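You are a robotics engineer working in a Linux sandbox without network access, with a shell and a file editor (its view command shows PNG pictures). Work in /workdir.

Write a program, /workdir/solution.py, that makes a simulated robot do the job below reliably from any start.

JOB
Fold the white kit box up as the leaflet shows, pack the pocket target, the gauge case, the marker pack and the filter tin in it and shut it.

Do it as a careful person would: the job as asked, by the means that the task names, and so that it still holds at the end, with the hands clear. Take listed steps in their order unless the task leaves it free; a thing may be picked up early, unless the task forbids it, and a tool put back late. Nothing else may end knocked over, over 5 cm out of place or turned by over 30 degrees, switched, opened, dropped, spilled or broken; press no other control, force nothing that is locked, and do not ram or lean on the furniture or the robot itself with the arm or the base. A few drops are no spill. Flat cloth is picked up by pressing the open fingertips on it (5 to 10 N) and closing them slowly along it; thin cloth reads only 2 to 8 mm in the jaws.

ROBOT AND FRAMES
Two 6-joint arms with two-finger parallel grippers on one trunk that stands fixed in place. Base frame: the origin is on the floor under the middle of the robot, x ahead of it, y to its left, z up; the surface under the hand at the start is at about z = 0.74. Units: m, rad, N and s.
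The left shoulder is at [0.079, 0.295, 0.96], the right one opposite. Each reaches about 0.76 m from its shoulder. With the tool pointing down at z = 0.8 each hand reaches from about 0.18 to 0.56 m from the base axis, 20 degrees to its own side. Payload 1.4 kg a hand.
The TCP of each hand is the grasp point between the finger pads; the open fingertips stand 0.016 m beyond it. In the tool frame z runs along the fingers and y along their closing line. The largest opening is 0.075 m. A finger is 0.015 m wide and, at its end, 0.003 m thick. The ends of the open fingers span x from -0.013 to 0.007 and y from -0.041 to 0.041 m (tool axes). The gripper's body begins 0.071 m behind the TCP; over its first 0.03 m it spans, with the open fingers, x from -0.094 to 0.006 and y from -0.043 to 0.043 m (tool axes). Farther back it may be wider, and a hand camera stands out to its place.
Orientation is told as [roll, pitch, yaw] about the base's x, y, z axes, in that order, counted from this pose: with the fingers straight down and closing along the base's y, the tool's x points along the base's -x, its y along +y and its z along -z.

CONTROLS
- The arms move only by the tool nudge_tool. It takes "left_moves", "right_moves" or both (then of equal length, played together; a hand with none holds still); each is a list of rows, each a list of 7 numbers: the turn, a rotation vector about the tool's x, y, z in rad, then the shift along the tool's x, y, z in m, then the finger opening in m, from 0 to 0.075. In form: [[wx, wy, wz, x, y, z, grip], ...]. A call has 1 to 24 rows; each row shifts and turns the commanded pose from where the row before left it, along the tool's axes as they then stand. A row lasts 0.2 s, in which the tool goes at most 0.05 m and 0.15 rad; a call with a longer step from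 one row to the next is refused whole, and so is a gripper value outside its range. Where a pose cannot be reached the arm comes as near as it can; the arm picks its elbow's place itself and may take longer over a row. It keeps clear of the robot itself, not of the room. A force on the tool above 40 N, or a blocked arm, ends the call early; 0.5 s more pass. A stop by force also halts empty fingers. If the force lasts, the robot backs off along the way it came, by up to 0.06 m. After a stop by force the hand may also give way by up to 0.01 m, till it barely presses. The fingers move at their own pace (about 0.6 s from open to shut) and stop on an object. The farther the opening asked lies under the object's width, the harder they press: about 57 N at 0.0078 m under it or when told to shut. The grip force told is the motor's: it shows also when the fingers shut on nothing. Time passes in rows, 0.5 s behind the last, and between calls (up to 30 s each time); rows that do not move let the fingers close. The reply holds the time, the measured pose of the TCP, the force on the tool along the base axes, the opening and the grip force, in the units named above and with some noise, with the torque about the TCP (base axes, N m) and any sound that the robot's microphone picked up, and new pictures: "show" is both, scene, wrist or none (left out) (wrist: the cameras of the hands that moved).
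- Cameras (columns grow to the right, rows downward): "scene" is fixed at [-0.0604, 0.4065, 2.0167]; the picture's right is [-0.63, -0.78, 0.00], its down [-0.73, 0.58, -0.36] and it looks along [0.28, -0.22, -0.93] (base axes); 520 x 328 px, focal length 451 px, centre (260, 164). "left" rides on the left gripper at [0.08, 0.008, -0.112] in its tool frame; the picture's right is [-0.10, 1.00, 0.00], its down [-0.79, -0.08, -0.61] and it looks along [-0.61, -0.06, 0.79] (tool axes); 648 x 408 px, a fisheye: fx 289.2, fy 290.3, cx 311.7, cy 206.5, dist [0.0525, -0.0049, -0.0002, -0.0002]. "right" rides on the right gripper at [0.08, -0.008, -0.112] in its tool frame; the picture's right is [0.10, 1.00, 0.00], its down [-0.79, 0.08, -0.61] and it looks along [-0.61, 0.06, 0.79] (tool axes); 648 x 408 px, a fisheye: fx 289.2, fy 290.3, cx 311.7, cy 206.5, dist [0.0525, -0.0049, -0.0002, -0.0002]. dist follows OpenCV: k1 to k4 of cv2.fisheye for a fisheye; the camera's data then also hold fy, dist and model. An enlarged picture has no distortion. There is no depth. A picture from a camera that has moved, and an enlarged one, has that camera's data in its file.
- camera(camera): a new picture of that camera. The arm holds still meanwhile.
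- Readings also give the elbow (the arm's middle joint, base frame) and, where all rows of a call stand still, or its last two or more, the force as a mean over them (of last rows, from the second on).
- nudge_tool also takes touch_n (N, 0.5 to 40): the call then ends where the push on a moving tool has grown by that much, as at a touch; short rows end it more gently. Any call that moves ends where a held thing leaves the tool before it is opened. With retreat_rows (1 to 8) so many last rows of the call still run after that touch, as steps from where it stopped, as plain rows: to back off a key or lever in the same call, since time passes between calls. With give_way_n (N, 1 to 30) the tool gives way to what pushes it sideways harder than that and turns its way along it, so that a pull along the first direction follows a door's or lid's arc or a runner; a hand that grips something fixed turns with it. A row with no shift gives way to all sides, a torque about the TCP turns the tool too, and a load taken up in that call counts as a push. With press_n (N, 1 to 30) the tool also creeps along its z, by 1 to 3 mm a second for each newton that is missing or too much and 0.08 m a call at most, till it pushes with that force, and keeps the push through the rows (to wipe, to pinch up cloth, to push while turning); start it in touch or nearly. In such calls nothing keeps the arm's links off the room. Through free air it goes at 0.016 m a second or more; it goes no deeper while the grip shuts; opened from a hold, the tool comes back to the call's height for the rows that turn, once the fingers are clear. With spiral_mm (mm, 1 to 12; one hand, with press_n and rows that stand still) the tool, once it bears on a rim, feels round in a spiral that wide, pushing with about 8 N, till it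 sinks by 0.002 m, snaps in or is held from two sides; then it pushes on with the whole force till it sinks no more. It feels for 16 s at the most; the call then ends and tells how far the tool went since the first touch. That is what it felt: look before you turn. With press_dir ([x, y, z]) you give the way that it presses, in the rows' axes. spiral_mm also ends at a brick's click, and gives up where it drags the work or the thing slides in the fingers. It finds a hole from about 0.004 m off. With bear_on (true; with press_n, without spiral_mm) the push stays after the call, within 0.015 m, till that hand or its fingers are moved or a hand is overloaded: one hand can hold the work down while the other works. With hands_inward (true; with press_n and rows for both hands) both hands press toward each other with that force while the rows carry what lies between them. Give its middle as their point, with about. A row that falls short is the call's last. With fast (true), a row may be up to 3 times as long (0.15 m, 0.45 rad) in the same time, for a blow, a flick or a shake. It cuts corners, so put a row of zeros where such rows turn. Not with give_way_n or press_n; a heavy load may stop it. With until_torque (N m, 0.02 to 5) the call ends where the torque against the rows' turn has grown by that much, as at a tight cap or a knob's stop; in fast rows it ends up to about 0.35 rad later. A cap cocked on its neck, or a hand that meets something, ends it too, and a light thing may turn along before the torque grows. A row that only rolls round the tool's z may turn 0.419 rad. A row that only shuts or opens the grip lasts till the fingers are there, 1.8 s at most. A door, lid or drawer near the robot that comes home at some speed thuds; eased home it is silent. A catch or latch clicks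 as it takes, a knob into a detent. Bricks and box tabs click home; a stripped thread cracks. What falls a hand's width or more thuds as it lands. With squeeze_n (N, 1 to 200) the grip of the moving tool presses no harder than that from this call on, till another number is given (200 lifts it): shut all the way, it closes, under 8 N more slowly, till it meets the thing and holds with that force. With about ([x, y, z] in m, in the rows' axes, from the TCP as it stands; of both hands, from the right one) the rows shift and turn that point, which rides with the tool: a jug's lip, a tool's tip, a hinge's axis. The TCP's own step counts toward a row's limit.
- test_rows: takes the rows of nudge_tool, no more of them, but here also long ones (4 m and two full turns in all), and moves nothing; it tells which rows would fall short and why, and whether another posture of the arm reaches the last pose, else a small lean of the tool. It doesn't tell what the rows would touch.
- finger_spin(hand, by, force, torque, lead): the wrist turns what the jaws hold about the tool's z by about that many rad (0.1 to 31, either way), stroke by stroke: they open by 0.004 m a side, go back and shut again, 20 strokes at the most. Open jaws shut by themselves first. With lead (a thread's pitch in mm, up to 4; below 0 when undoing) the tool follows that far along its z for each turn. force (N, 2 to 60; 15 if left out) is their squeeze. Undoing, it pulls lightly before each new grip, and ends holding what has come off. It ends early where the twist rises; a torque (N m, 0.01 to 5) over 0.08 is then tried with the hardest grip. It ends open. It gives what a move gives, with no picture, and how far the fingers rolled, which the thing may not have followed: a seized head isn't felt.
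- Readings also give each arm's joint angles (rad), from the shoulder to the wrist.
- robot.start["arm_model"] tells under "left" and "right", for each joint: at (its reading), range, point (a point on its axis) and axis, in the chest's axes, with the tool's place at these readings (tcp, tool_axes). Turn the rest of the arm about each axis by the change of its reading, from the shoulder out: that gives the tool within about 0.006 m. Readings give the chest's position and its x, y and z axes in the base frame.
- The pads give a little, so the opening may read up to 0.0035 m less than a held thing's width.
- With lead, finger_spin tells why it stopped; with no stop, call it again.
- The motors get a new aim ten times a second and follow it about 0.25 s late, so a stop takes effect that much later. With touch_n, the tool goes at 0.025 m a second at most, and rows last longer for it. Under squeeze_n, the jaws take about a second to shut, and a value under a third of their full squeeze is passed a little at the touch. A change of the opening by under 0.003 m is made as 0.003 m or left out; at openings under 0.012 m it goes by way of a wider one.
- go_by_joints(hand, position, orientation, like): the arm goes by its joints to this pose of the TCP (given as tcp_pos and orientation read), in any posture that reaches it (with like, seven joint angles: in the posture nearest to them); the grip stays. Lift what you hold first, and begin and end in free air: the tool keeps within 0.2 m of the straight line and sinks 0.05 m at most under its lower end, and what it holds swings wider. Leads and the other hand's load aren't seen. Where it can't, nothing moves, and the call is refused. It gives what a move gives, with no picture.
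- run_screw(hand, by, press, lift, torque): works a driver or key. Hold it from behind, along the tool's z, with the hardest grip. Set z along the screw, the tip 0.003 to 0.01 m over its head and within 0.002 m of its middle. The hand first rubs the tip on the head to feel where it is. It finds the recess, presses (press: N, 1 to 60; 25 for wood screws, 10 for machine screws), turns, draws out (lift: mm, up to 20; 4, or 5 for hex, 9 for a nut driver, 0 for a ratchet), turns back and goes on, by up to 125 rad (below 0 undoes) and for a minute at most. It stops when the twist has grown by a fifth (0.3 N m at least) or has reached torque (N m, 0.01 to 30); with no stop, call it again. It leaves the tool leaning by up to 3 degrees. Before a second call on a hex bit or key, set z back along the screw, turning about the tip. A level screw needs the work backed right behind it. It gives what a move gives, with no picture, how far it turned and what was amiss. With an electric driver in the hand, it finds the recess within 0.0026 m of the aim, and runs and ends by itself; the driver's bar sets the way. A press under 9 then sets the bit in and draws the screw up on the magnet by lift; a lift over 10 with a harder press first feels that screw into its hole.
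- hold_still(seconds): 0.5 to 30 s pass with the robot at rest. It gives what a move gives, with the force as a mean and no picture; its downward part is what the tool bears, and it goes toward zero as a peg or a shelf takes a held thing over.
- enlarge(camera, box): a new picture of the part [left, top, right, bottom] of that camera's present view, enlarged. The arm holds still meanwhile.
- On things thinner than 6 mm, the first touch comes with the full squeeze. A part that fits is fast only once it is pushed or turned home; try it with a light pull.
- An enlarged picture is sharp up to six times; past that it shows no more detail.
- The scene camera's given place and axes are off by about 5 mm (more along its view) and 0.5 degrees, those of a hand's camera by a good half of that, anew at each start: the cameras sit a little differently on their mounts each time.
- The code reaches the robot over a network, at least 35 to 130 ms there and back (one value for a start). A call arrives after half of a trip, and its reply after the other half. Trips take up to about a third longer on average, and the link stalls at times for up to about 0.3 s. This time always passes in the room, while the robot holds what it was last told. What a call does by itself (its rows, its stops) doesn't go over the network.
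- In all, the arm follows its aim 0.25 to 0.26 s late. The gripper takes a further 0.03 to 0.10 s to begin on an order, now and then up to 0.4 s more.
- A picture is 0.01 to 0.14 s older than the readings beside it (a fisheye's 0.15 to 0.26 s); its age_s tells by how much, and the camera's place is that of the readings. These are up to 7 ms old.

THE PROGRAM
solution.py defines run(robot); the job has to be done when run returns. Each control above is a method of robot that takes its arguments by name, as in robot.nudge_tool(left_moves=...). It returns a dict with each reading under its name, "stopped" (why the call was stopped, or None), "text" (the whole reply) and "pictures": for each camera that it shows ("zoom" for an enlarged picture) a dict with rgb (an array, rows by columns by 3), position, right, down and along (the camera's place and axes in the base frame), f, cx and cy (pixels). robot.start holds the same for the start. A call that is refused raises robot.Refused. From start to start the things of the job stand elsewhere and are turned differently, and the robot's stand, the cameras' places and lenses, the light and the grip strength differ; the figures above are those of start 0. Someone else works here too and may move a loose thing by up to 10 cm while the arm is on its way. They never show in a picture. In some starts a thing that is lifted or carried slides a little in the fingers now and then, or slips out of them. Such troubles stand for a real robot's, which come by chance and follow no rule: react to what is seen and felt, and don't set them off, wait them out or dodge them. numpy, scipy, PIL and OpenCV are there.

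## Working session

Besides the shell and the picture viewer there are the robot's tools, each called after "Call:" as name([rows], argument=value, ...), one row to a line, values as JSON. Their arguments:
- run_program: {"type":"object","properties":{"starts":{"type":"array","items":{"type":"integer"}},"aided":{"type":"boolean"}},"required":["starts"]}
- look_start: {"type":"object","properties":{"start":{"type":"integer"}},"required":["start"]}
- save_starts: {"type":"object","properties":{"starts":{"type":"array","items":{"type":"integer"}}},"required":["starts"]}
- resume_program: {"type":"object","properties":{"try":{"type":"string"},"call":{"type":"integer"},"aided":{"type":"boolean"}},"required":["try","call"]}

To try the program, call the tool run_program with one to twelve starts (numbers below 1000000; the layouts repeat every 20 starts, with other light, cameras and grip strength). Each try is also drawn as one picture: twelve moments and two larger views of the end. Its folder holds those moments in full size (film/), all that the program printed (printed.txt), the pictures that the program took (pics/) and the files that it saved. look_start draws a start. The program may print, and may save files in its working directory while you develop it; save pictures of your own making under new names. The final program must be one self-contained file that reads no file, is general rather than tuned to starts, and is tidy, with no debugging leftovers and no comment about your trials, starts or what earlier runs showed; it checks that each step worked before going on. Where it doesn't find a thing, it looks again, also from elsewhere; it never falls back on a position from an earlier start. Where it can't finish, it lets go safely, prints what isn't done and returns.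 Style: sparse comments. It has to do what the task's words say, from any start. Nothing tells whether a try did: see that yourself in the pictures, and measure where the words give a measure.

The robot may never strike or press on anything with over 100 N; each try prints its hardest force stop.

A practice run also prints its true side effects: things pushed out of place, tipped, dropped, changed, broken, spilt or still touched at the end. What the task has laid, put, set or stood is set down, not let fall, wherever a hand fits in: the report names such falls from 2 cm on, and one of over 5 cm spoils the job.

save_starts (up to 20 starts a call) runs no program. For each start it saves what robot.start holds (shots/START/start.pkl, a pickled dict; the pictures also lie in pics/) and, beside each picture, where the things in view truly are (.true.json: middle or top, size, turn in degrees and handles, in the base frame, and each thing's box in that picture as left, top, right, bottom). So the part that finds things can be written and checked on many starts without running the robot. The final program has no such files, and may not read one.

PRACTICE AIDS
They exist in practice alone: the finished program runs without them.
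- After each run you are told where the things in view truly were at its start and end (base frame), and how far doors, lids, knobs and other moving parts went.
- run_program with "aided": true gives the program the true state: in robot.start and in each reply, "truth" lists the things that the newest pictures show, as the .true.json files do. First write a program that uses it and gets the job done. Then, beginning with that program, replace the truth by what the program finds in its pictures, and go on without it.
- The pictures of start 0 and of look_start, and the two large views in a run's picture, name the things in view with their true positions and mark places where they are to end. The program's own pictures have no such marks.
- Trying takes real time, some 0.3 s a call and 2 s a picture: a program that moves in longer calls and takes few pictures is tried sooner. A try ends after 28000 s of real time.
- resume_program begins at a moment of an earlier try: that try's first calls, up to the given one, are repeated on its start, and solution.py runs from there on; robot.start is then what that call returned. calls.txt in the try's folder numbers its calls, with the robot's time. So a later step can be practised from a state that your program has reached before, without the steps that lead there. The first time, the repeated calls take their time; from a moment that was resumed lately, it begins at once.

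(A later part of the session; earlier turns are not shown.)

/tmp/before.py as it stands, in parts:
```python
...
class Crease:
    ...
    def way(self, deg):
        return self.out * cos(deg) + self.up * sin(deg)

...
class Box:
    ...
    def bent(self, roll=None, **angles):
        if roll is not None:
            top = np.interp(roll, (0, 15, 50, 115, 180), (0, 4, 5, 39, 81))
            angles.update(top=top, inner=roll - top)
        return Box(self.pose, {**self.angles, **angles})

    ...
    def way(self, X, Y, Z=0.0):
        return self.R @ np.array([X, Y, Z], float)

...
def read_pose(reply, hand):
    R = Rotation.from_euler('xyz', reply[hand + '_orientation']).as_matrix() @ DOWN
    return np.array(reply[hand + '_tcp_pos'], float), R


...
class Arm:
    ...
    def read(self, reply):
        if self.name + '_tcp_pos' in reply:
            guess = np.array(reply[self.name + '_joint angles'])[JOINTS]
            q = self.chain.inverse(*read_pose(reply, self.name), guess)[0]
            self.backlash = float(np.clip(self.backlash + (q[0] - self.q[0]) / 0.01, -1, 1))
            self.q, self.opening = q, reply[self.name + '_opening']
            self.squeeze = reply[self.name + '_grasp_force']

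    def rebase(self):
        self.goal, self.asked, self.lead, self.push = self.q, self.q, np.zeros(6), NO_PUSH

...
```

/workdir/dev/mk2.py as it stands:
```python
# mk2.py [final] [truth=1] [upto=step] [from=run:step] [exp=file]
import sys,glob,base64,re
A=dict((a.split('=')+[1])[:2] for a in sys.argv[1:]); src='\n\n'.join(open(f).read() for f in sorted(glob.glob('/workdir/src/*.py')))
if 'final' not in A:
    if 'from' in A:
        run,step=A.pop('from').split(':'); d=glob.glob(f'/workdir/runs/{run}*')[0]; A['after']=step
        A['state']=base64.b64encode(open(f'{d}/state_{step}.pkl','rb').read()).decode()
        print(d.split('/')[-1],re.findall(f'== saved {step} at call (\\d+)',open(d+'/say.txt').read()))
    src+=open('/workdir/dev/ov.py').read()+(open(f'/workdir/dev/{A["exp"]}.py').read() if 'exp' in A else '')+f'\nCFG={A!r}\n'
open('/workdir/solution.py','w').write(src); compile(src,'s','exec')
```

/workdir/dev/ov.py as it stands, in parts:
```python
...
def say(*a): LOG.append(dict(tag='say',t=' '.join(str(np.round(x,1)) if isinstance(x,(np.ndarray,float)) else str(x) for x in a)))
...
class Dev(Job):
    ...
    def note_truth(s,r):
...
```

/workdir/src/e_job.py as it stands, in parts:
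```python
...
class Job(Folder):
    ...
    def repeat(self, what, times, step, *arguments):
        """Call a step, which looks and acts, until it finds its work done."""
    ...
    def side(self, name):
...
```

Call:
run_program(starts=[215,212,218], aided=true)

```text
start 215: the program ran to its end; ended at 1228 s after 480 calls; force stops 1, the hardest at 40 N; side effects: none; picture: runs/123_start215/film.png
truly, at the start (base frame, m): white kit box middle [0.436, 0.157, 0.741], turned 168.0 degrees; pocket target middle [0.393, -0.234, 0.752], turned -90.0 degrees; white kit box inside top [0.436, 0.156, 0.743], turned 168.0 degrees; gauge case middle [0.393, -0.31, 0.754], turned -90.0 degrees; marker pack middle [0.497, -0.234, 0.753], turned -90.0 degrees; filter tin middle [0.497, -0.31, 0.753], turned -90.0 degrees; white kit box right lid wing middle [0.288, -0.036, 0.741], turned to 0.0 degrees (shut 90.0, open 0.0); white kit box right back ear middle [0.301, 0.073, 0.741], turned to 0.0 degrees (shut 90.0, open 0.0); white kit box lid middle [0.392, -0.054, 0.741], turned to 0.0 degrees (shut 90.0, open 0.0); white kit box back wall middle [0.413, 0.049, 0.741], turned to -0.0 degrees (shut 90.0, open 0.0); white kit box lid flap middle [0.371, -0.153, 0.741], turned to 0.0 degrees (shut 90.0, open 0.0); white kit box right side middle [0.323, 0.181, 0.741], turned to 0.0 degrees (shut 90.0, open 0.0); kit goods tray middle [0.445, -0.272, 0.746], turned -90.0 degrees; white kit box left lid wing middle [0.495, -0.079, 0.741], turned to 0.0 degrees (shut 90.0, open 0.0); white kit box left back ear middle [0.527, 0.026, 0.741], turned to 0.0 degrees (shut 90.0, open 0.0); white kit box right front ear middle [0.346, 0.291,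 0.741], turned to -0.0 degrees (shut 90.0, open 0.0)
truly, at the end (base frame, m): white kit box middle [0.377, 0.057, 0.741], turned -3.0 degrees; white kit box inside top [0.377, 0.059, 0.743], turned -3.0 degrees; kit goods tray middle [0.445, -0.272, 0.746], turned -90.0 degrees; white kit box wall top middle [0.373, -0.026, 0.79], turned to 82.3 degrees (shut 90.0, open 0.0); white kit box front wall middle [0.373, -0.03, 0.766], turned to 89.5 degrees (shut 90.0, open 0.0); white kit box inner wall middle [0.373, -0.023, 0.767], turned to 96.8 degrees (shut 90.0, open 0.0); white kit box lid flap middle [0.374, -0.018, 0.764], turned to 85.2 degrees (shut 90.0, open 0.0); white kit box left side middle [0.286, 0.062, 0.766], turned to 89.6 degrees (shut 90.0, open 0.0); white kit box left lid wing middle [0.292, 0.066, 0.768], turned to 93.2 degrees (shut 90.0, open 0.0); white kit box lid middle [0.378, 0.064, 0.787], turned to 94.5 degrees (shut 90.0, open 0.0); white kit box right lid wing middle [0.462, 0.057, 0.768], turned to 96.5 degrees (shut 90.0, open 0.0); white kit box right side middle [0.469, 0.052, 0.766], turned to 89.7 degrees (shut 90.0, open 0.0); white kit box left back ear middle [0.317, 0.144, 0.766], turned to 89.7 degrees (shut 90.0, open 0.0)
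truly, parts that move: white kit box right lid wing turns from 90 (shut) to 0 (open) degrees: 0 at the start, 0 to 172 on the way, 96.5 at the end; white kit box right back ear turns from 90 (shut) to 0 (open) degrees: 0 at the start, -25.8 to 155.1 on the way, 89.5 at the end; white kit box lid turns from 90 (shut) to 0 (open) degrees: 0 at the start, -0.8 to 94.8 on the way, 94.5 at the end; white kit box back wall turns from 90 (shut) to 0 (open) degrees: -0 at the start, -1.1 to 90.5 on the way, 87.5 at the end; white kit box lid flap turns from 90 (shut) to 0 (open) degrees: 0 at the start, -0.1 to 127.2 on the way, 85.2 at the end; white kit box right side turns from 90 (shut) to 0 (open) degrees: 0 at the start, 0 to 147.1 on the way, 89.7 at the end; white kit box left lid wing turns from 90 (shut) to 0 (open) degrees: 0 at the start, 0 to 169.3 on the way, 93.2 at the end; white kit box left back ear turns from 90 (shut) to 0 (open) degrees: 0 at the start, -77.4 to 153.7 on the way, 89.7 at the end

start 212: the program ran to its end; ended at 1358 s after 543 calls; force stops 0; side effects: none; picture: runs/123_start212/film.png
truly, at the start (base frame, m): white kit box middle [0.35, 0.171, 0.741], turned 173.0 degrees; pocket target middle [0.293, -0.234, 0.752], turned -90.0 degrees; white kit box inside top [0.35, 0.169, 0.743], turned 173.0 degrees; gauge case middle [0.293, -0.31, 0.754], turned -90.0 degrees; marker pack middle [0.397, -0.234, 0.753], turned -90.0 degrees; filter tin middle [0.397, -0.31, 0.753], turned -90.0 degrees; kit goods tray middle [0.345, -0.272, 0.746], turned -90.0 degrees; white kit box right back ear middle [0.222, 0.075, 0.741], turned to 0.0 degrees (shut 90.0, open 0.0); white kit box back wall middle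 [0.337, 0.061, 0.741], turned to -0.0 degrees (shut 90.0, open 0.0); white kit box right lid wing middle [0.219, -0.035, 0.741], turned to 0.0 degrees (shut 90.0, open 0.0); white kit box lid middle [0.325, -0.044, 0.741], turned to 0.0 degrees (shut 90.0, open 0.0); white kit box lid flap middle [0.313, -0.144, 0.741], turned to 0.0 degrees (shut 90.0, open 0.0); white kit box right side middle [0.235, 0.184, 0.741], turned to 0.0 degrees (shut 90.0, open 0.0); white kit box left back ear middle [0.452, 0.048, 0.741], turned to 0.0 degrees (shut 90.0, open 0.0); white kit box left lid wing middle [0.429, -0.06, 0.741], turned to 0.0 degrees (shut 90.0, open 0.0); white kit box left side middle [0.465, 0.157, 0.741], turned to 0.0 degrees (shut 90.0, open 0.0)
truly, at the end (base frame, m): white kit box middle [0.393, 0.079, 0.741], turned 0.0 degrees; pocket target middle [0.349, 0.114, 0.751], turned -90.0 degrees; white kit box inside top [0.393, 0.081, 0.743], turned 0.0 degrees; gauge case middle [0.433, 0.117, 0.753], turned 0.0 degrees; kit goods tray middle [0.345, -0.272, 0.746], turned -90.0 degrees; white kit box wall top middle [0.393, -0.004, 0.79], turned to 86.5 degrees (shut 90.0, open 0.0); white kit box front wall middle [0.393, -0.008, 0.766], turned to 89.4 degrees (shut 90.0, open 0.0); white kit box inner wall middle [0.393, 0.0, 0.766], turned to 92.7 degrees (shut 90.0, open 0.0); white kit box lid flap middle [0.393, 0.004, 0.763], turned to 84.9 degrees (shut 90.0, open 0.0); white kit box left side middle [0.301, 0.079, 0.766], turned to 89.6 degrees (shut 90.0, open 0.0); white kit box left lid wing middle [0.307, 0.083, 0.767], turned to 93.3 degrees (shut 90.0, open 0.0); white kit box lid middle [0.392, 0.086, 0.786], turned to 94.8 degrees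 (shut 90.0, open 0.0); white kit box right side middle [0.484, 0.08, 0.766], turned to 90.0 degrees (shut 90.0, open 0.0); white kit box right lid wing middle [0.479, 0.085, 0.767], turned to 91.9 degrees (shut 90.0, open 0.0); white kit box left back ear middle [0.327, 0.162, 0.766], turned to 89.5 degrees (shut 90.0, open 0.0); white kit box back wall middle [0.392, 0.167, 0.766], turned to 87.5 degrees (shut 90.0, open 0.0)
truly, parts that move: white kit box right back ear turns from 90 (shut) to 0 (open) degrees: 0 at the start, -78.8 to 155.3 on the way, 89.3 at the end; white kit box back wall turns from 90 (shut) to 0 (open) degrees: -0 at the start, -0.6 to 90.5 on the way, 87.5 at the end; white kit box right lid wing turns from 90 (shut) to 0 (open) degrees: 0 at the start, 0 to 165.9 on the way, 91.9 at the end; white kit box lid turns from 90 (shut) to 0 (open) degrees: 0 at the start, -0.6 to 94.8 on the way, 94.8 at the end; white kit box lid flap turns from 90 (shut) to 0 (open) degrees: 0 at the start, -0.1 to 127.5 on the way, 84.9 at the end; white kit box right side turns from 90 (shut) to 0 (open) degrees: 0 at the start, 0 to 163.2 on the way, 90 at the end; white kit box left back ear turns from 90 (shut) to 0 (open) degrees: 0 at the start, -78.8 to 154.6 on the way, 89.5 at the end; white kit box left lid wing turns from 90 (shut) to 0 (open) degrees: 0 at the start, 0 to 168.2 on the way, 93.3 at the end

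start 218: the program ran to its end; ended at 1233 s after 491 calls; force stops 1, the hardest at 40 N; side effects: none; picture: runs/123_start218/film.png
truly, at the start (base frame, m): white kit box middle [0.349, 0.226, 0.741], turned 177.0 degrees; pocket target middle [0.293, -0.184, 0.752], turned -90.0 degrees; white kit box inside top [0.349, 0.225, 0.743], turned 177.0 degrees; gauge case middle [0.293, -0.26, 0.754], turned -90.0 degrees; marker pack middle [0.397, -0.184, 0.753], turned -90.0 degrees; filter tin middle [0.397, -0.26, 0.753], turned -90.0 degrees; kit goods tray middle [0.345, -0.222, 0.746], turned -90.0 degrees; white kit box right lid wing middle [0.232, 0.013, 0.741], turned to 0.0 degrees (shut 90.0, open 0.0); white kit box lid middle [0.338, 0.01, 0.741], turned to 0.0 degrees (shut 90.0, open 0.0); white kit box right back ear middle [0.228, 0.122, 0.741], turned to 0.0 degrees (shut 90.0, open 0.0); white kit box back wall middle [0.343, 0.116, 0.741], turned to -0.0 degrees (shut 90.0, open 0.0); white kit box lid flap middle [0.332, -0.091, 0.741], turned to 0.0 degrees (shut 90.0, open 0.0); white kit box left lid wing middle [0.443, 0.002, 0.741], turned to 0.0 degrees (shut 90.0, open 0.0); white kit box left back ear middle [0.458, 0.11, 0.741], turned to 0.0 degrees (shut 90.0, open 0.0); white kit box right side middle [0.233, 0.232, 0.741], turned to 0.0 degrees (shut 90.0, open 0.0); white kit box left side middle [0.464, 0.22, 0.741], turned to 0.0 degrees (shut 90.0, open 0.0)
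truly, at the end (base frame, m): white kit box middle [0.38, 0.087, 0.741], turned -3.0 degrees; pocket target middle [0.341, 0.128, 0.751], turned -94.0 degrees; white kit box inside top [0.38, 0.089, 0.743], turned -3.0 degrees; gauge case middle [0.423, 0.127, 0.753], turned -4.0 degrees; kit goods tray middle [0.345, -0.222, 0.746], turned -90.0 degrees; white kit box wall top middle [0.375, 0.004, 0.79], turned to 85.2 degrees (shut 90.0, open 0.0); white kit box front wall middle [0.375, 0.0, 0.766], turned to 89.4 degrees (shut 90.0, open 0.0); white kit box inner wall middle [0.375, 0.007, 0.766], turned to 93.9 degrees (shut 90.0, open 0.0); white kit box lid flap middle [0.376, 0.012, 0.763], turned to 84.9 degrees (shut 90.0, open 0.0); white kit box left side middle [0.289, 0.092, 0.766], turned to 89.6 degrees (shut 90.0, open 0.0); white kit box left lid wing middle [0.294, 0.097, 0.767], turned to 91.6 degrees (shut 90.0, open 0.0); white kit box lid middle [0.381, 0.094, 0.786], turned to 94.8 degrees (shut 90.0, open 0.0); white kit box left back ear middle [0.321, 0.174, 0.766], turned to 89.6 degrees (shut 90.0, open 0.0); white kit box right side middle [0.471, 0.082, 0.766], turned to 90.0 degrees (shut 90.0, open 0.0); white kit box right lid wing middle [0.466, 0.087, 0.768], turned to 95.0 degrees (shut 90.0, open 0.0); white kit box back wall middle [0.385, 0.175, 0.766], turned to 87.5 degrees (shut 90.0, open 0.0)
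truly, parts that move: white kit box right lid wing turns from 90 (shut) to 0 (open) degrees: 0 at the start, 0 to 170.8 on the way, 95 at the end; white kit box lid turns from 90 (shut) to 0 (open) degrees: 0 at the start, -0.4 to 94.8 on the way, 94.8 at the end; white kit box right back ear turns from 90 (shut) to 0 (open) degrees: 0 at the start, -51.4 to 154.9 on the way, 86.1 at the end; white kit box back wall turns from 90 (shut) to 0 (open) degrees: -0 at the start, -0.9 to 90.5 on the way, 87.5 at the end; white kit box lid flap turns from 90 (shut) to 0 (open) degrees: 0 at the start, -0.1 to 127.5 on the way, 84.9 at the end; white kit box left lid wing turns from 90 (shut) to 0 (open) degrees: 0 at the start, 0 to 164.9 on the way, 91.6 at the end; white kit box left back ear turns from 90 (shut) to 0 (open) degrees: 0 at the start, -78.8 to 155.8 on the way, 89.6 at the end; white kit box right side turns from 90 (shut) to 0 (open) degrees: 0 at the start, 0 to 155.7 on the way, 90 at the end
```

```bash
cd /workdir/dev; cat ../runs/122_start215/pics/395_left.json | tr -d '\n' | cut -c1-700; echo; sed -n '335,420p' ../runs/122_start215/calls.txt | awk '{printf "%s:%s%s ", $1,$2,substr($4,1,1)}'; echo; python3 ft.py 123 | cut -c1-300; grep -n "saved" ../runs/123_start215/say.txt; awk '/saved turn_round/,/saved lid_creases/' ../runs/123_start215/say.txt | grep -v "view.swing" | cut -c1-170 | sed 's/## head pan, tilt: [^]]*\]//' | sed -n '34,75p'
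```

```text
{"position": [0.2795, 0.3142, 1.0153], "right": [0.0487, 0.9987, -0.0161], "down": [0.7764, -0.0277, 0.6296], "along": [0.6284, -0.0431, -0.7767], "f": 289.2, "cx": 311.7, "cy": 206.5, "fy": 290.3, "dist": [0.0525, -0.0049, -0.0002, -0.0002], "model": "fisheye", "age_s": 0.193}

335:853.8n 336:856.2n 337:857.8n 338:859.8n 339:860.9n 340:862.1n 341:864.0n 342:867.2n 343:870.1n 344:874.9n 345:876.6g 346:878.0n 347:879.7n 348:882.1n 349:883.8n 350:885.7n 351:887.4n 352:888.9n 353:890.7n 354:894.0n 355:896.8n 356:901.7n 357:903.4g 358:904.8n 359:906.5n 360:908.9n 361:910.5n 362:912.5n 363:913.8n 364:915.0n 365:916.9n 366:920.1n 367:923.0n 368:927.9n 369:929.6g 370:931.0n 371:932.7n 372:935.1n 373:936.9n 374:938.9n 375:939.9n 376:941.2n 377:943.0n 378:946.3n 379:949.1n 380:954.0n 381:955.8g 382:957.2n 383:958.8n 384:961.3n 385:962.9n 386:964.9n 387:966.2n 388:967.4n 389:969.3n 390:972.5n 391:975.4n 392:980.2n 393:981.6g 394:983.2n 395:984.8n 396:987.3n 397:988.9n 398:992.2n 399:993.3n 400:994.5n 401:996.4n 402:999.6n 403:1002.5n 404:1007.3n 405:1008.9g 406:1010.3n 407:1012.0n 408:1014.4n 409:1016.0n 410:1017.9n 411:1019.6n 412:1020.9n 413:1022.7n 414:1026.0n 415:1028.8n 416:1033.7n 417:1035.2g 418:1036.7n 419:1038.3n 420:1040.7n 
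212 8/6/4/2/11/1/2/8/2 -44,35 40,38 -47,-28 49,-28 | 49:flatten#1@-74,-10:blk 279:lever#3@98,239:blk 450:reach_for#0@-107,-388:body
215 9/6/5/2/7/2/5/2 -39,33 47,35 -44,-27 55,-30 | 32:lever#2@112,-15:F40 85:lever#3@-98,-10:blk 98:flatten#1@-75,-10:blk
218 8/6/5/2/8/2/5/2 -41,39 41,42 -45,-26 54,-26 | 49:flatten#1@-77,-10:blk 122:press#0@0,316:F40
26:== saved survey at call 24 t=62
144:== saved sides at call 129 t=317
208:== saved ears at call 190 t=511
283:== saved front_wall at call 260 t=676
301:== saved turn_round at call 277 t=727
387:== saved lid_creases at call 356 t=918
414:== saved back_wall at call 381 t=986
495:== saved pack at call 438 t=1138
540:== saved shut at call 480 t=1228
  318 take.swing   
  319 take.swing L[-115 229 55] e[2 -1 -1] F[-1 -0 1] w[0 -0 -0] o45.8/0   
  320 pinch.take L[-111 229 7] e[-2 -1 -1] F[0 0 0] w[0 0 -0] o45.8/0   
  321 pinch.take L[-113 229 8] e[-3 -1 2] F[1 1 -9] w[-0 0 0] o20.6/16   
  322 pinch.take L[-88 230 33] e[-1 -0 6] F[-0 1 -12] w[1 0 -0] o2.1/60 wingL=90  
  323 tuck.flatten L[-65 229 25] e[4 -1 -2] F[3 0 -9] w[0 -1 -0] o1.8/60 wingL=126  
  324 tuck.flatten L[-45 227 8] e[14 -3 -12] F[2 -0 -5] w[-1 -4 -1] o10.5/10 BOX[375 63 -2] wingL=165  
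  325 tuck.flatten L[-43 228 7] e[12 -2 -10] F[1 -1 -2] w[-1 -3 -0] o17.5/1 wingL=169  
  326 tuck.flatten L[-80 228 32] e[4 -2 -1] F[-0 0 2] w[-1 -1 0] o32.5/0 wingL=94  
  327 tuck.flatten L[-86 229 72] e[-1 -1 -1] F[0 0 0] w[-0 0 0] o32.5/0   
look 330 lid_creases.tuck [392 68 -1] wingL=95 1.0s ERR [2 -0 -0] inner+4
  331 lever.swing   
  332 lever.swing L[-1 306 70] e[-1 -1 -1] F[0 -0 0] w[0 0 -0] o64.0/0   
  333 pinch.lever L[-1 310 5] e[-1 1 -1] F[0 -0 1] w[0 0 -0] o64.0/0   
  334 pinch.lever L[-1 309 3] e[-1 -1 1] F[-0 -3 -25] w[0 0 -0] o63.7/0   
  335 pinch.lever L[-1 306 2] e[-1 -1 0] F[0 -3 -24] w[0 -0 -0] o56.3/17   
  336 pinch.lever L[-1 299 15] e[-1 -2 -1] F[1 -3 -22] w[0 -0 0] o49.7/9 flap=47  
  337 pinch.lever L[-1 303 13] e[0 4 -2] F[-0 -3 -12] w[2 -0 0] o36.7/1 BOX[376 56 -2] flap=34  
  338 pinch.lever L[-1 313 20] e[-0 10 3] F[-0 -3 -1] w[2 -0 -0] o59.8/0 flap=18  
  339 pinch.lever L[-2 302 87] e[-1 -1 0] F[0 -0 0] w[0 0 -0] o60.2/0 BOX[376 54 -2]  
look 342 lid_creases.tuck [391 59 -1] flap=18 0.6s ERR [1 -1 -0] front+3 inner+4
  343 take.swing   
  344 take.swing L[-1 343 55] e[-1 -1 -1] F[0 -0 -1] w[-0 1 -0] o35.0/0   
  345 pinch.take L[-1 325 10] e[-1 2 -2] F[0 -0 0] w[0 0 0] o35.0/0   
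  347 pinch.take L[5 329 11] e[5 6 4] F[-0 -1 -4] w[1 -1 0] o11.9/0   
  348 pinch.take L[6 300 36] e[6 3 11] F[-0 1 -8] w[1 -1 -0] o2.1/60 flap=86  
  349 tuck.overfold L[3 274 29] e[3 -2 0] F[-0 2 -3] w[-0 -1 -0] o1.8/60 flap=127  
  350 tuck.overfold L[4 296 37] e[4 -2 0] F[-0 1 -2] w[-0 -1 -0] o1.8/60 BOX[376 56 -2] flap=90  
  351 overfold.let_go L[0 296 37] e[0 -2 1] F[-0 0 -0] w[-0 -0 -0] o50.4/0 flap=66  
  352 overfold.let_go L[-0 296 86] e[-0 -1 -1] F[-0 0 -0] w[-0 0 -0] o50.4/0   
look 356 lid_creases.tuck [391 61 -1] flap=68 0.8s ERR [1 -2 -0] inner+4
== saved lid_creases at call 356 t=918
```

```bash
cd /workdir/dev; cat > exp_w.py <<'E'

def fresh(s):
    for a in s.arms:
        a.read(s.robot.start); a.command=read_pose(s.robot.start,a.name); a.adrift=True; a.rebase(); a.grip=a.opening
    s.note_truth(s.robot.start)
def main(s):
    fresh(s); s.box=s.box.bent(wingR=95)
    s.repeat('a wing does not stand', 4, s.tuck, 'wingL', (-126.4, 230), s.box.way(0, 1), 89.5)
E
python3 mk2.py from=123_start215:turn_round exp=exp_w
```

```text
123_start215 ['277']
```

Call:
resume_program(try="122_start215", call=368, aided=true)

```text
start 215: the program ran to its end; ended at 1032 s after 50 calls; force stops 3, the hardest at 40 N; side effects: none; picture: runs/124_start215/film.png
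truly, at the start (base frame, m): white kit box middle [0.436, 0.157, 0.741], turned 168.0 degrees; pocket target middle [0.393, -0.234, 0.752], turned -90.0 degrees; white kit box inside top [0.436, 0.156, 0.743], turned 168.0 degrees; gauge case middle [0.393, -0.31, 0.754], turned -90.0 degrees; marker pack middle [0.497, -0.234, 0.753], turned -90.0 degrees; filter tin middle [0.497, -0.31, 0.753], turned -90.0 degrees; white kit box right lid wing middle [0.288, -0.036, 0.741], turned to 0.0 degrees (shut 90.0, open 0.0); white kit box right back ear middle [0.301, 0.073, 0.741], turned to 0.0 degrees (shut 90.0, open 0.0); white kit box lid middle [0.392, -0.054, 0.741], turned to 0.0 degrees (shut 90.0, open 0.0); white kit box back wall middle [0.413, 0.049, 0.741], turned to -0.0 degrees (shut 90.0, open 0.0); white kit box lid flap middle [0.371, -0.153, 0.741], turned to 0.0 degrees (shut 90.0, open 0.0); white kit box right side middle [0.323, 0.181, 0.741], turned to 0.0 degrees (shut 90.0, open 0.0); kit goods tray middle [0.445, -0.272, 0.746], turned -90.0 degrees; white kit box left lid wing middle [0.495, -0.079, 0.741], turned to 0.0 degrees (shut 90.0, open 0.0); white kit box left back ear middle [0.527, 0.026, 0.741], turned to 0.0 degrees (shut 90.0, open 0.0); white kit box right front ear middle [0.346, 0.291, 0.741], turned to -0.0 degrees (shut 90.0, open 0.0)
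truly, at the end (base frame, m): white kit box middle [0.375, 0.068, 0.742], turned -1.0 degrees; pocket target middle [0.393, -0.234, 0.752], turned -90.0 degrees; white kit box inside top [0.375, 0.07, 0.743], turned -1.0 degrees; gauge case middle [0.393, -0.31, 0.754], turned -90.0 degrees; marker pack middle [0.497, -0.234, 0.753], turned -90.0 degrees; filter tin middle [0.497, -0.31, 0.753], turned -90.0 degrees; white kit box left lid wing middle [0.271, 0.288, 0.742], turned to 0.6 degrees (shut 90.0, open 0.0); white kit box lid middle [0.377, 0.284, 0.741], turned to 0.1 degrees (shut 90.0, open 0.0); white kit box lid flap middle [0.378, 0.385, 0.742], turned to 0.3 degrees (shut 90.0, open 0.0); white kit box left back ear middle [0.311, 0.153, 0.766], turned to 88.2 degrees (shut 90.0, open 0.0); white kit box back wall middle [0.376, 0.179, 0.742], turned to -0.1 degrees (shut 90.0, open 0.0); white kit box right lid wing middle [0.462, 0.287, 0.76], turned to 95.5 degrees (shut 90.0, open 0.0); white kit box right back ear middle [0.44, 0.151, 0.765], turned to 88.2 degrees (shut 90.0, open 0.0); white kit box left side middle [0.283, 0.069, 0.766], turned to 89.0 degrees (shut 90.0, open 0.0); kit goods tray middle [0.445, -0.272, 0.746], turned -90.0 degrees; white kit box wall top middle [0.374, -0.016, 0.79], turned to 84.8 degrees (shut 90.0, open 0.0)
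truly, parts that move: white kit box right lid wing turns from 90 (shut) to 0 (open) degrees: 0 at the start, 0 to 170.1 on the way, 95.5 at the end; white kit box right back ear turns from 90 (shut) to 0 (open) degrees: 0 at the start, -17.8 to 155.1 on the way, 88.2 at the end; white kit box lid turns from 90 (shut) to 0 (open) degrees: 0 at the start, -0.2 to 0.2 on the way, 0.1 at the end; white kit box back wall turns from 90 (shut) to 0 (open) degrees: -0 at the start, -1.3 to 0.4 on the way, -0.1 at the end; white kit box lid flap turns from 90 (shut) to 0 (open) degrees: 0 at the start, -0.1 to 0.6 on the way, 0.3 at the end; white kit box right side turns from 90 (shut) to 0 (open) degrees: 0 at the start, 0 to 144 on the way, 90 at the end; white kit box left lid wing turns from 90 (shut) to 0 (open) degrees: 0 at the start, 0 to 0.6 on the way, 0.6 at the end; white kit box left back ear turns from 90 (shut) to 0 (open) degrees: 0 at the start, -77.3 to 154.4 on the way, 88.2 at the end
Not done: a wing does not stand
```

```bash
cd /workdir/dev; grep -v "view.swing" ../runs/124_start215/say.txt | cut -c1-200 | sed 's/## head pan, tilt: [^]]*\]//' | head -50; echo; awk '/saved turn_round/,/saved lid_creases/' ../runs/123_start215/say.txt | grep -v "view.swing" | cut -c1-170 | sed 's/## head pan, tilt: [^]]*\]//' | sed -n '22,34p'
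```

```text
look 281 tuck [392 73 0]  0.5s ERR [2 -1 0] inner+4
  282 lever.swing   
  283 lever.swing L[-96 229 72] e[0 -1 0] F[0 0 -1] w[-0 -0 -0] o65.1/0   
  284 pinch.lever L[-100 230 7] e[0 -0 1] F[0 1 -2] w[-0 0 0] o65.1/0   
  285 pinch.lever L[-99 228 4] e[0 -2 3] F[5 1 -25] w[-0 0 -0] o65.1/1   
  286 pinch.lever L[-104 233 3] e[-0 0 -0] F[0 0 0] w[-0 0 0] o60.9/0   !! stopped in row 2 (left hand): the force on the tool passed its limit at 40 N (the readings are from after the stop); the comm
FAULT 286  stopped in row 2 (left hand): the force on the tool passed its limit at 40 N (the readings are from after the stop); the commanded pose is now the measured one ['tuck', 'pinch', 'lever', 'l
  287 release.set_grip L[-101 231 3] e[3 -1 -0] F[-0 0 0] w[-0 -1 0] o74.9/0   
  288 release.rise L[-103 231 121] e[1 2 -1] F[-1 -1 3] w[-0 -1 0] o74.9/0   
look 292 tuck [392 73 0]  0.5s ERR [3 -1 0] inner+4
  293 lever.swing   
  294 lever.swing L[-95 230 73] e[2 0 1] F[0 0 -1] w[-0 -0 -0] o65.8/0   
  295 pinch.lever L[-99 230 5] e[0 0 -1] F[-0 -0 1] w[-0 -0 0] o65.8/0   
  296 pinch.lever L[-99 230 3] e[1 0 2] F[4 0 -21] w[0 -1 1] o65.5/0   
  297 pinch.lever L[-98 230 2] e[-2 -0 0] F[4 -0 -17] w[-0 -0 1] o65.5/17   
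  298 pinch.lever L[-80 230 11] e[10 -0 -5] F[3 -0 -17] w[0 -2 -1] o37.8/0   
  299 pinch.lever L[-71 229 6] e[10 -1 -5] F[1 -0 -9] w[-0 -2 -1] o12.3/0   
  300 pinch.lever L[-89 230 16] e[-4 -0 3] F[0 0 -3] w[0 1 0] o47.9/0   
  301 pinch.lever L[-84 231 83] e[1 1 -1] F[-0 -0 2] w[-0 -0 0] o47.9/0   
look 304 tuck [390 73 0]  0.6s ERR [1 -1 0] inner+4
  305 lever.swing   
  306 lever.swing L[-96 230 71] e[0 0 -0] F[-0 -0 1] w[-0 -0 0] o65.1/0   
  307 pinch.lever L[-100 230 5] e[-0 -0 0] F[0 0 -1] w[-0 0 0] o65.1/0   
  308 pinch.lever L[-99 229 3] e[0 -1 2] F[5 0 -20] w[-0 -0 0] o64.4/0   
  309 pinch.lever L[-99 229 2] e[-2 -1 0] F[4 -0 -16] w[-0 -0 0] o63.7/18   
  310 pinch.lever L[-79 229 10] e[12 -1 -7] F[3 -0 -17] w[-0 -2 -1] o32.2/0   
  311 pinch.lever L[-69 228 4] e[10 -1 -5] F[2 -0 -8] w[-0 -2 -1] o4.6/0   
  312 pinch.lever L[-88 229 14] e[-4 0 2] F[0 -0 -2] w[1 1 0] o41.6/0   
  313 pinch.lever L[-82 229 81] e[2 0 -1] F[-0 -0 1] w[-0 -0 0] o41.6/0   
look 316 tuck [391 73 0]  0.5s ERR [2 -1 0] inner+4
  317 lever.swing   
  318 lever.swing L[-95 229 72] e[2 -1 0] F[-0 0 0] w[-0 -0 -0] o65.8/0   
  319 pinch.lever L[-100 230 4] e[0 0 -1] F[-0 -0 2] w[-0 0 0] o65.8/0   
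  320 pinch.lever L[-99 230 3] e[1 -0 2] F[5 0 -21] w[-0 -0 1] o65.1/0   
  321 pinch.lever L[-98 230 2] e[-1 -0 0] F[4 -0 -17] w[-0 -0 0] o64.8/19   
  322 pinch.lever L[-80 230 11] e[11 -0 -5] F[3 -0 -17] w[-0 -2 -1] o36.7/0   
  323 pinch.lever L[-66 229 3] e[14 -1 -8] F[1 -0 -7] w[-0 -3 -1] o0.0/14   
  324 pinch.lever L[-88 230 15] e[-4 0 2] F[0 0 -3] w[1 1 -0] o46.2/0   
  325 pinch.lever L[-83 230 82] e[1 0 -1] F[-0 -0 1] w[-0 -0 0] o46.2/0   
END FAILED 325 Unfinished('a wing does not stand') ['main', 'repeat', 'repeat']
  326 release.set_grip L[-84 230 82] e[-0 1 -1] F[-0 -0 2] w[-0 -0 0] o66.1/0   
  327 release.rise L[-86 231 122] e[-2 1 -2] F[0 -0 2] w[-0 1 0] o66.1/0   

  302 tuck.flatten L[83 242 74] e[-1 2 -0] F[0 -0 0] w[0 0 0] o33.3/0   
look 305 lid_creases.tuck [389 70 1] wingR=98 0.8s ERR [1 -1 -0] inner+4
  306 lever.swing   
  307 lever.swing L[-95 229 72] e[1 -1 0] F[-0 0 0] w[-0 -0 0] o65.1/0   
  308 pinch.lever L[-101 228 4] e[-1 -2 -1] F[0 0 1] w[-0 -0 0] o65.1/0   
  309 pinch.lever L[-101 228 3] e[-1 -2 2] F[4 1 -24] w[-0 -0 0] o64.4/0   
  310 pinch.lever L[-97 228 2] e[-0 -2 0] F[4 0 -21] w[-0 -0 -0] o58.1/18   
  311 pinch.lever L[-88 228 15] e[2 -2 -1] F[3 0 -20] w[-0 -1 -0] o49.7/9 wingL=46  
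  312 pinch.lever L[-83 226 10] e[5 -1 -6] F[2 -0 -10] w[-0 -1 -0] o25.5/0 wingL=19  
  313 pinch.lever L[-100 228 20] e[-7 -0 3] F[1 -0 -2] w[0 1 0] o59.5/0   
  314 pinch.lever L[-92 227 87] e[1 -0 -1] F[-0 -0 1] w[-0 -0 0] o59.8/0   
look 317 lid_creases.tuck [390 70 1] wingL=19 0.9s ERR [1 -0 -0] front+3 inner+4
  318 take.swing   
```

```bash
cd /workdir/dev; grep -h "^edge" ../runs/123_*/say.txt; for d in ../runs/120_* ../runs/117_*; do echo -n "$(basename $d) "; grep -h "^edge" $d/say.txt | tr '\n' ' '; awk '/saved turn_round/,/saved lid_creases/' $d/say.txt | grep -E "^look" | awk '{printf "%s ", $4}' ; echo; done | cut -c1-150; ls ../runs/124_start215/pics | head -20
```

```text
edge 155.0 boff [-0.2 -5.5 -0.5]
edge 260.0 boff [14.   6.3  1.1]
edge 155.0 boff [5.2 3.7 0.1]
120_start144 edge 260.0 boff [ 8.2  1.5 -0.3] [388 [388 [388 [387 [388 [388 [387 [387 [388 [390 [390 [391 
120_start149 edge 190.0 boff [-9.2  3.8  0.7] [386 [386 [382 [364 [365 [386 [365 [366 [385 [385 [385 [386 [389 [389 [389 [391 
120_start150 edge 240.0 boff [-4.9 -0.9 -0.1] [391 [391 [390 [392 [392 [392 [392 
120_start157 edge 185.0 boff [-14.8   4.5   0.4] [390 [389 [385 [378 [380 [380 [379 [382 [385 [385 [403 
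120_start160 edge 155.0 boff [ 4.5 -0.3  0. ] [376 [376 [373 [374 [375 [377 [377 [377 [378 
120_start162 edge 305.0 boff [ 5.8 -2.5 -0.6] [408 [408 [406 [409 [411 [409 [410 
120_start165 edge 245.0 boff [-3.7 -7.  -0.7] [388 [388 [386 [387 [389 [388 [389 
120_start172 edge 150.0 boff [-0.2 -5.5 -0.5] [388 [388 [384 [387 [387 [387 [388 
120_start178 edge 155.0 boff [5.1 3.5 0. ] [387 [387 [384 [380 [377 [372 [371 [364 [363 [331 [332 [389 [390 [392 [402 [401 [402 
120_start179 edge 145.0 boff [-4.9 -6.8  0. ] [388 [388 [385 [381 [383 [382 [382 [383 
117_start147 edge 185.0 boff [-11.8   3.6   0. ] [386 [385 [381 [381 [381 [381 [380 [380 
117_start170 edge 240.0 boff [-6.5 -0.8 -0.2] [389 [389 [387 [388 [389 [389 [387 
117_start171 edge 260.0 boff [11.9  2.5  0.2] [388 [387 [383 [386 [388 [388 [388 [388 
117_start173 edge 195.0 boff [-0.8  5.6 -0. ] [387 [386 [386 [387 [389 [388 [389 
117_start174 edge 205.0 boff [11.9  8.8  1. ] [389 [389 [386 [384 [384 [389 [388 [393 
117_start175 edge 260.0 boff [14.3  6.1  1. ] [388 [387 [385 [389 [391 [391 [392 
117_start176 edge 200.0 boff [5.3 5.7 0.3] [390 [389 [386 [386 [387 [390 [389 [393 
117_start177 edge 180.0 boff [-15.4   4.6   0.5] [389 [388 [388 [387 [385 [381 [375 [346 [346 [389 [371 [370 [372 [372 [372 [389 [395 [395 [394 
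117_start182 edge 305.0 boff [ 5.9 -2.9 -0.6] [406 [406 [404 [406 [408 [411 [411 [414 
117_start184 edge 255.0 boff [ 7.6  2.  -0.1] [388 [388 [381 [377 [380 [383 [382 [382 
117_start186 edge 305.0 boff [ 3.1 -2.5 -0.7] [408 [409 [405 [402 [404 [405 [405 [405 
117_start192 edge 150.0 boff [ 0.3 -5.2 -0.5] [390 [390 [386 [386 [385 [381 [378 [357 [358 [361 [360 [362 
423_left.json
423_left.png
425_left.json
425_left.png
426_left.json
426_left.png
427_left.json
427_left.png
436_left.json
436_left.png
437_left.json
437_left.png
439_left.json
439_left.png
449_left.json
449_left.png
450_left.json
450_left.png
451_left.json
451_left.png
```

View /workdir/runs/122_start215/pics/408_left.png

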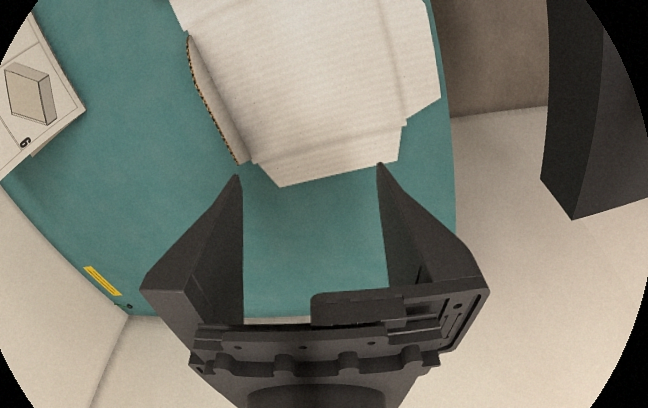

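```bash
cd /workdir/dev; python3 - <<'E'
import glob,re,collections,numpy as np
G=collections.defaultdict(list); L=collections.defaultdict(list)
for f in sorted(glob.glob('/workdir/runs/1[012][0-9]_*/say.txt')):
    name=None; ls=open(f).read().split('\n')
    for i,l in enumerate(ls):
        if l.startswith('spy'): name=l.split()[2]
        m=re.search(r'put.set_grip R\[.*? o([\d.]+)/(\d+)',l)
        if m and int(m[2])>15 and i+1<len(ls): G[name].append((float(m[1]),f.split('/')[-2]))
        if 'lever.swing L' in l and i+4<len(ls):
            o=[re.search(r'pinch.lever L\[(-?\d+) (-?\d+).*? o([\d.]+)/(\d+)',x) for x in ls[i+1:i+5]]
            if all(o) and '!!' not in ''.join(ls[i+1:i+5]):
                nxt=next((x for x in ls[i:] if x.startswith('look')),''); a=re.search(r'(side[LR]|wing[LR]|flap|inner)=(\d+)',nxt)
                L[round(float(o[0][3])-float(o[2][3]))].append(int(a[2]) if a else 0)
for k,v in G.items():
    a=np.array([x for x,_ in v]); print(k,len(a),collections.Counter(np.round(a*2)/2).most_common())
for k in sorted(L): print(k,len(L[k]),'fail',sum(x<10 for x in L[k]))
E
cat exp_*.py | grep -n test_rows | head -3; ls; sed -n 1,60p dry2.py | cut -c1-260
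```

```text
None 4 [(np.float64(43.5), 2), (np.float64(42.0), 1), (np.float64(44.0), 1)]
pocket 97 [(np.float64(43.5), 82), (np.float64(0.0), 5), (np.float64(43.0), 4), (np.float64(57.5), 4), (np.float64(46.0), 1), (np.float64(47.0), 1)]
gauge 98 [(np.float64(42.0), 61), (np.float64(41.5), 15), (np.float64(62.0), 10), (np.float64(0.0), 6), (np.float64(61.5), 3), (np.float64(42.5), 2), (np.float64(44.5), 1)]
marker 98 [(np.float64(43.5), 86), (np.float64(44.0), 5), (np.float64(0.0), 5), (np.float64(43.0), 2)]
filter 90 [(np.float64(44.0), 80), (np.float64(44.5), 7), (np.float64(0.0), 3)]
0 1 fail 1
1 3 fail 3
2 4 fail 4
3 3 fail 3
4 21 fail 1
5 75 fail 5
6 144 fail 19
7 155 fail 21
8 105 fail 19
9 62 fail 6
10 52 fail 3
11 22 fail 1
12 6 fail 0
13 3 fail 0
14 2 fail 0
15 1 fail 0
16 1 fail 1
arm.py
base.py
br.py
c1.py
c2.py
c3.py
d1.py
data.py
dbg.py
dry.py
dry2.py
dryall.sh
e1.py
e2.py
e3.py
ed.py
exp_w.py
final_v1.py
fit006.pkl
ft.py
head.py
job.py
kin.py
l1.py
last.sh
lib.py
map.npy
maps.pkl
mk.py
mk2.py
model.py
move.py
move_old.py
new.py
off.py
ov.py
pics.py
pin.py
pk.sh
py
r.sh
rl.py
sheet.py
show.py
sm.sh
t1.py
t10.py
t11.py
t12.py
t13.py
t2.py
t20.py
t21.py
t22.py
t23.py
t24.py
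t25.py
t26.py
t27.py
t28.py
t29.py
t3.py
t30.py
t31.py
t32.py
t33.py
t34.py
t4.py
t40.py
t5.py
t6.py
t7.py
t8.py
t9.py
track.py
txt.py
w1.py
w10.py
w2.py
w3.py
w4.py
w5.py
w6.py
w7.py
w8.py
w9.py
x1.py
x2.py
x3.py
x4.py
x5.py
x6.py
x7.py
x8.py
x_body.py
xb2.py
xl.py
y1.py
y2.py
y3.py
y4.py
y5.py
y6.py
y7.py
y8.py
y9.py
z1.py
z2.py
z3.py
# dry run: perfect arms, scripted card; finds reach faults
import os,sys,glob,pickle,json,traceback
for f in sorted(glob.glob('/workdir/src/*.py')): exec(compile(open(f).read(),f,'exec'))
np.set_printoptions(suppress=True,precision=3)
TRAY=[(.345,-.122),(.395,-.122),(.495,-.172),(.445,-.224),(.445,-.222),(.445,-.172),(.495,-.222),(.395,-.122),(.395,-.172),(.395,-.222),(.445,-.322),(.445,-.272),(.345,-.272),(.395,-.272),(.395,-.272),(.445,-.272),(.395,-.272),(.395,-.322),(.345,-.222),(.345,-
class R0:
    Refused=KeyError
def balls(a,q):
    p,R,P,A=a.chain.forward(q+a.joint_errors(a.state(q),a.errors)); L=lambda u,v,r,n=6:[(*(u+f*(v-u)),r) for f in np.linspace(0,1,n)]; T=lambda *v:p+R@v
    return np.array(L(P[1],P[2],.04)+L(P[2],P[3],.036,10)+L(P[3]-A[3]*.02,P[3]+A[3]*.02,.036,2)+L(P[3],P[4],.036,3)+L(P[4],P[5],.034,3)+L(P[5],T(0,0,-.09),.033,3)
        +L(T(0,0,-.12),T(.1,0,-.115),.018,4)+L(T(-.03,-.035,-.08),T(-.03,.035,-.08),.018,3)+L(T(-.08,-.03,-.075),T(-.08,.03,-.075),.014,3)+L(T(-.02,0,-.05),T(0,0,0),.012,3)+L(P[4],P[4]+A[4]*.04,.031,3))
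PART=['upper']*6+['fore']*10+['j4']*2+['j45']*3+['j56']*3+['hand']*3+['cam']*4+['body']*6+['fing']*3+['mot']*3
def apart(A,B):
    D=np.linalg.norm(A[:,None,:3]-B[:,:3],axis=-1)-A[:,None,3]-B[:,3]; i,j=np.unravel_index(D.argmin(),D.shape); return D.min(),PART[i],PART[j]
MAPS=pickle.load(open('/workdir/dev/maps.pkl','rb'))
def leaflet(n):
    a,u,v=MAPS[n]['leaf'] if n not in(2,6) else (0,.68,.3)
    return np.array([(u+.5*h,v-w,TABLE+.866*h) for h in np.linspace(0,.3,25) for w in np.linspace(0,.42,31)])@about(UP,a).T
class Dry(Job):
    n=0; pics=0; w=0
    def call(s,control,**k):
        s.n+=1; s.pics+='show' in k; s.reply=dict(stopped=None,text='',time_s=s.n,pictures={}); return s.reply
    def play(s,plans,**k):
        Job.play(s,plans,**k)
        w='.'.join(f.name for f in traceback.extract_stack()[3:-1] if f.name not in('repeat','line','play','<module>','go','pinch','swing','views','view','look')); D=s.__dict__.setdefault('D',{})
        for i in range(max(map(len,plans.values()))):
            B=[balls(a,plans[a][min(i,len(plans[a])-1)][0] if a in plans else a.goal) for a in s.arms]
            D['ARMS '+w]=min(D.get('ARMS '+w,(9,)),apart(*B))
            if not hasattr(s,'LF'): s.LF=np.c_[leaflet(s.layout),np.zeros(775)]
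            for a,b in zip(s.arms,B):
                if a in plans:
                    d=(np.linalg.norm(b[:,None,:3]-s.LF[:,:3],axis=-1).min(1)-b[:,3]); D['LEAF '+w]=min(D.get('LEAF '+w,(9,)),(d.min(),a.name,PART[d.argmin()]))
        for a in plans:
            a.q=a.goal; a.opening=max(a.grip,.002 if a is s.left else s.w)
            for q,g,F in plans[a]:
                p,R=a.true_pose(a.state(q),a.errors); p=p+R@TIP
                if a is s.left:
                    _,Q,P,A=a.chain.forward(q+a.joint_errors(a.state(q),a.errors)+a.give(q,F)*0); H=np.array([(x,y,-.075-.0143) for x in(-.094,.006) for y in(-.043,.043)]+[(.1,0,-.125)])@R.T+p
                    ymax=max((balls(a,q)@[0,1,0,1]).max(),H[:,1].max()); w='.'.join(f.name for f in traceback.extract_stack()[3:-1] if f.name not in('repeat','line','play','<module>','go','pinch','swing'))
                    s.__dict__.setdefault('Y',{})[w]=max(s.__dict__.get('Y',{}).get(w,0),ymax)
                for m in (0,):
                    body=p-R[:,2]*.1
                    if body[2]<.95 and body[0]-.043*abs(R[0,1])+min(0,F[2])*MM*.7<STAND_FRONT-.003: s.note('BODY',a.name,np.round(p,3)); break
    def swing(s,arm,*a,**k):
        if getattr(s,'tk',0): s.leans.append(f'{s.tk}{np.degrees(np.arccos(-a[1][2,2])):.0f}'); s.tk=0
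        q0=arm.goal; Job.swing(s,arm,*a,**k); q1=arm.goal
        C=np.concatenate([s.box.rim()[0]]+[t+FACES[n]@R[:,:2].T for n,(R,t) in s.box.frames.items()]); ds=[]
        for f in np.linspace(0,1,15):
            p,R=arm.true_pose(arm.state(q0+f*(q1-q0)),arm.errors); g=arm.grip/2
            H=np.array([(x,y,z) for x,y,z in [(0,g,.014),(0,-g,.014),(0,g,-.02),(0,-g,-.02),(0,g,-.05),(0,-g,-.05)]+[(x,y,-.075) for x in(-.094,-.05,.006) for y in(-.043,0,.043)]+[(.08,0,-.1),(.1,0,-.11)]])@R.T+p
            ds.append(np.linalg.norm(H[:,None]-C,axis=-1).min())
        if min(ds)<float(os.environ.get('CLR',.02)): s.note('NEAR',arm.name,np.round(np.array(ds)[[0,np.argmin(ds),-1]]*1e3))
    def note(s,*a):
        w='.'.join(f.name for f in traceback.extract_stack()[3:-2] if f.name not in('repeat','line','play','<module>','go'))
        if (a[0],w) not in s.noted: s.noted.add((a[0],w)); print('   ',*a,w)
    def recover(s,f):
        print('    FAULT',f,[x.name for x in traceback.extract_tb(f.__traceback__)][1:4],np.round(s.box.pose,3)); s.faults+=1
        if s.faults>1: raise Unfinished('faults')
        Job.recover(s,f)
    def view(s,arm,tip=None,R=None,grip=OPEN):
```

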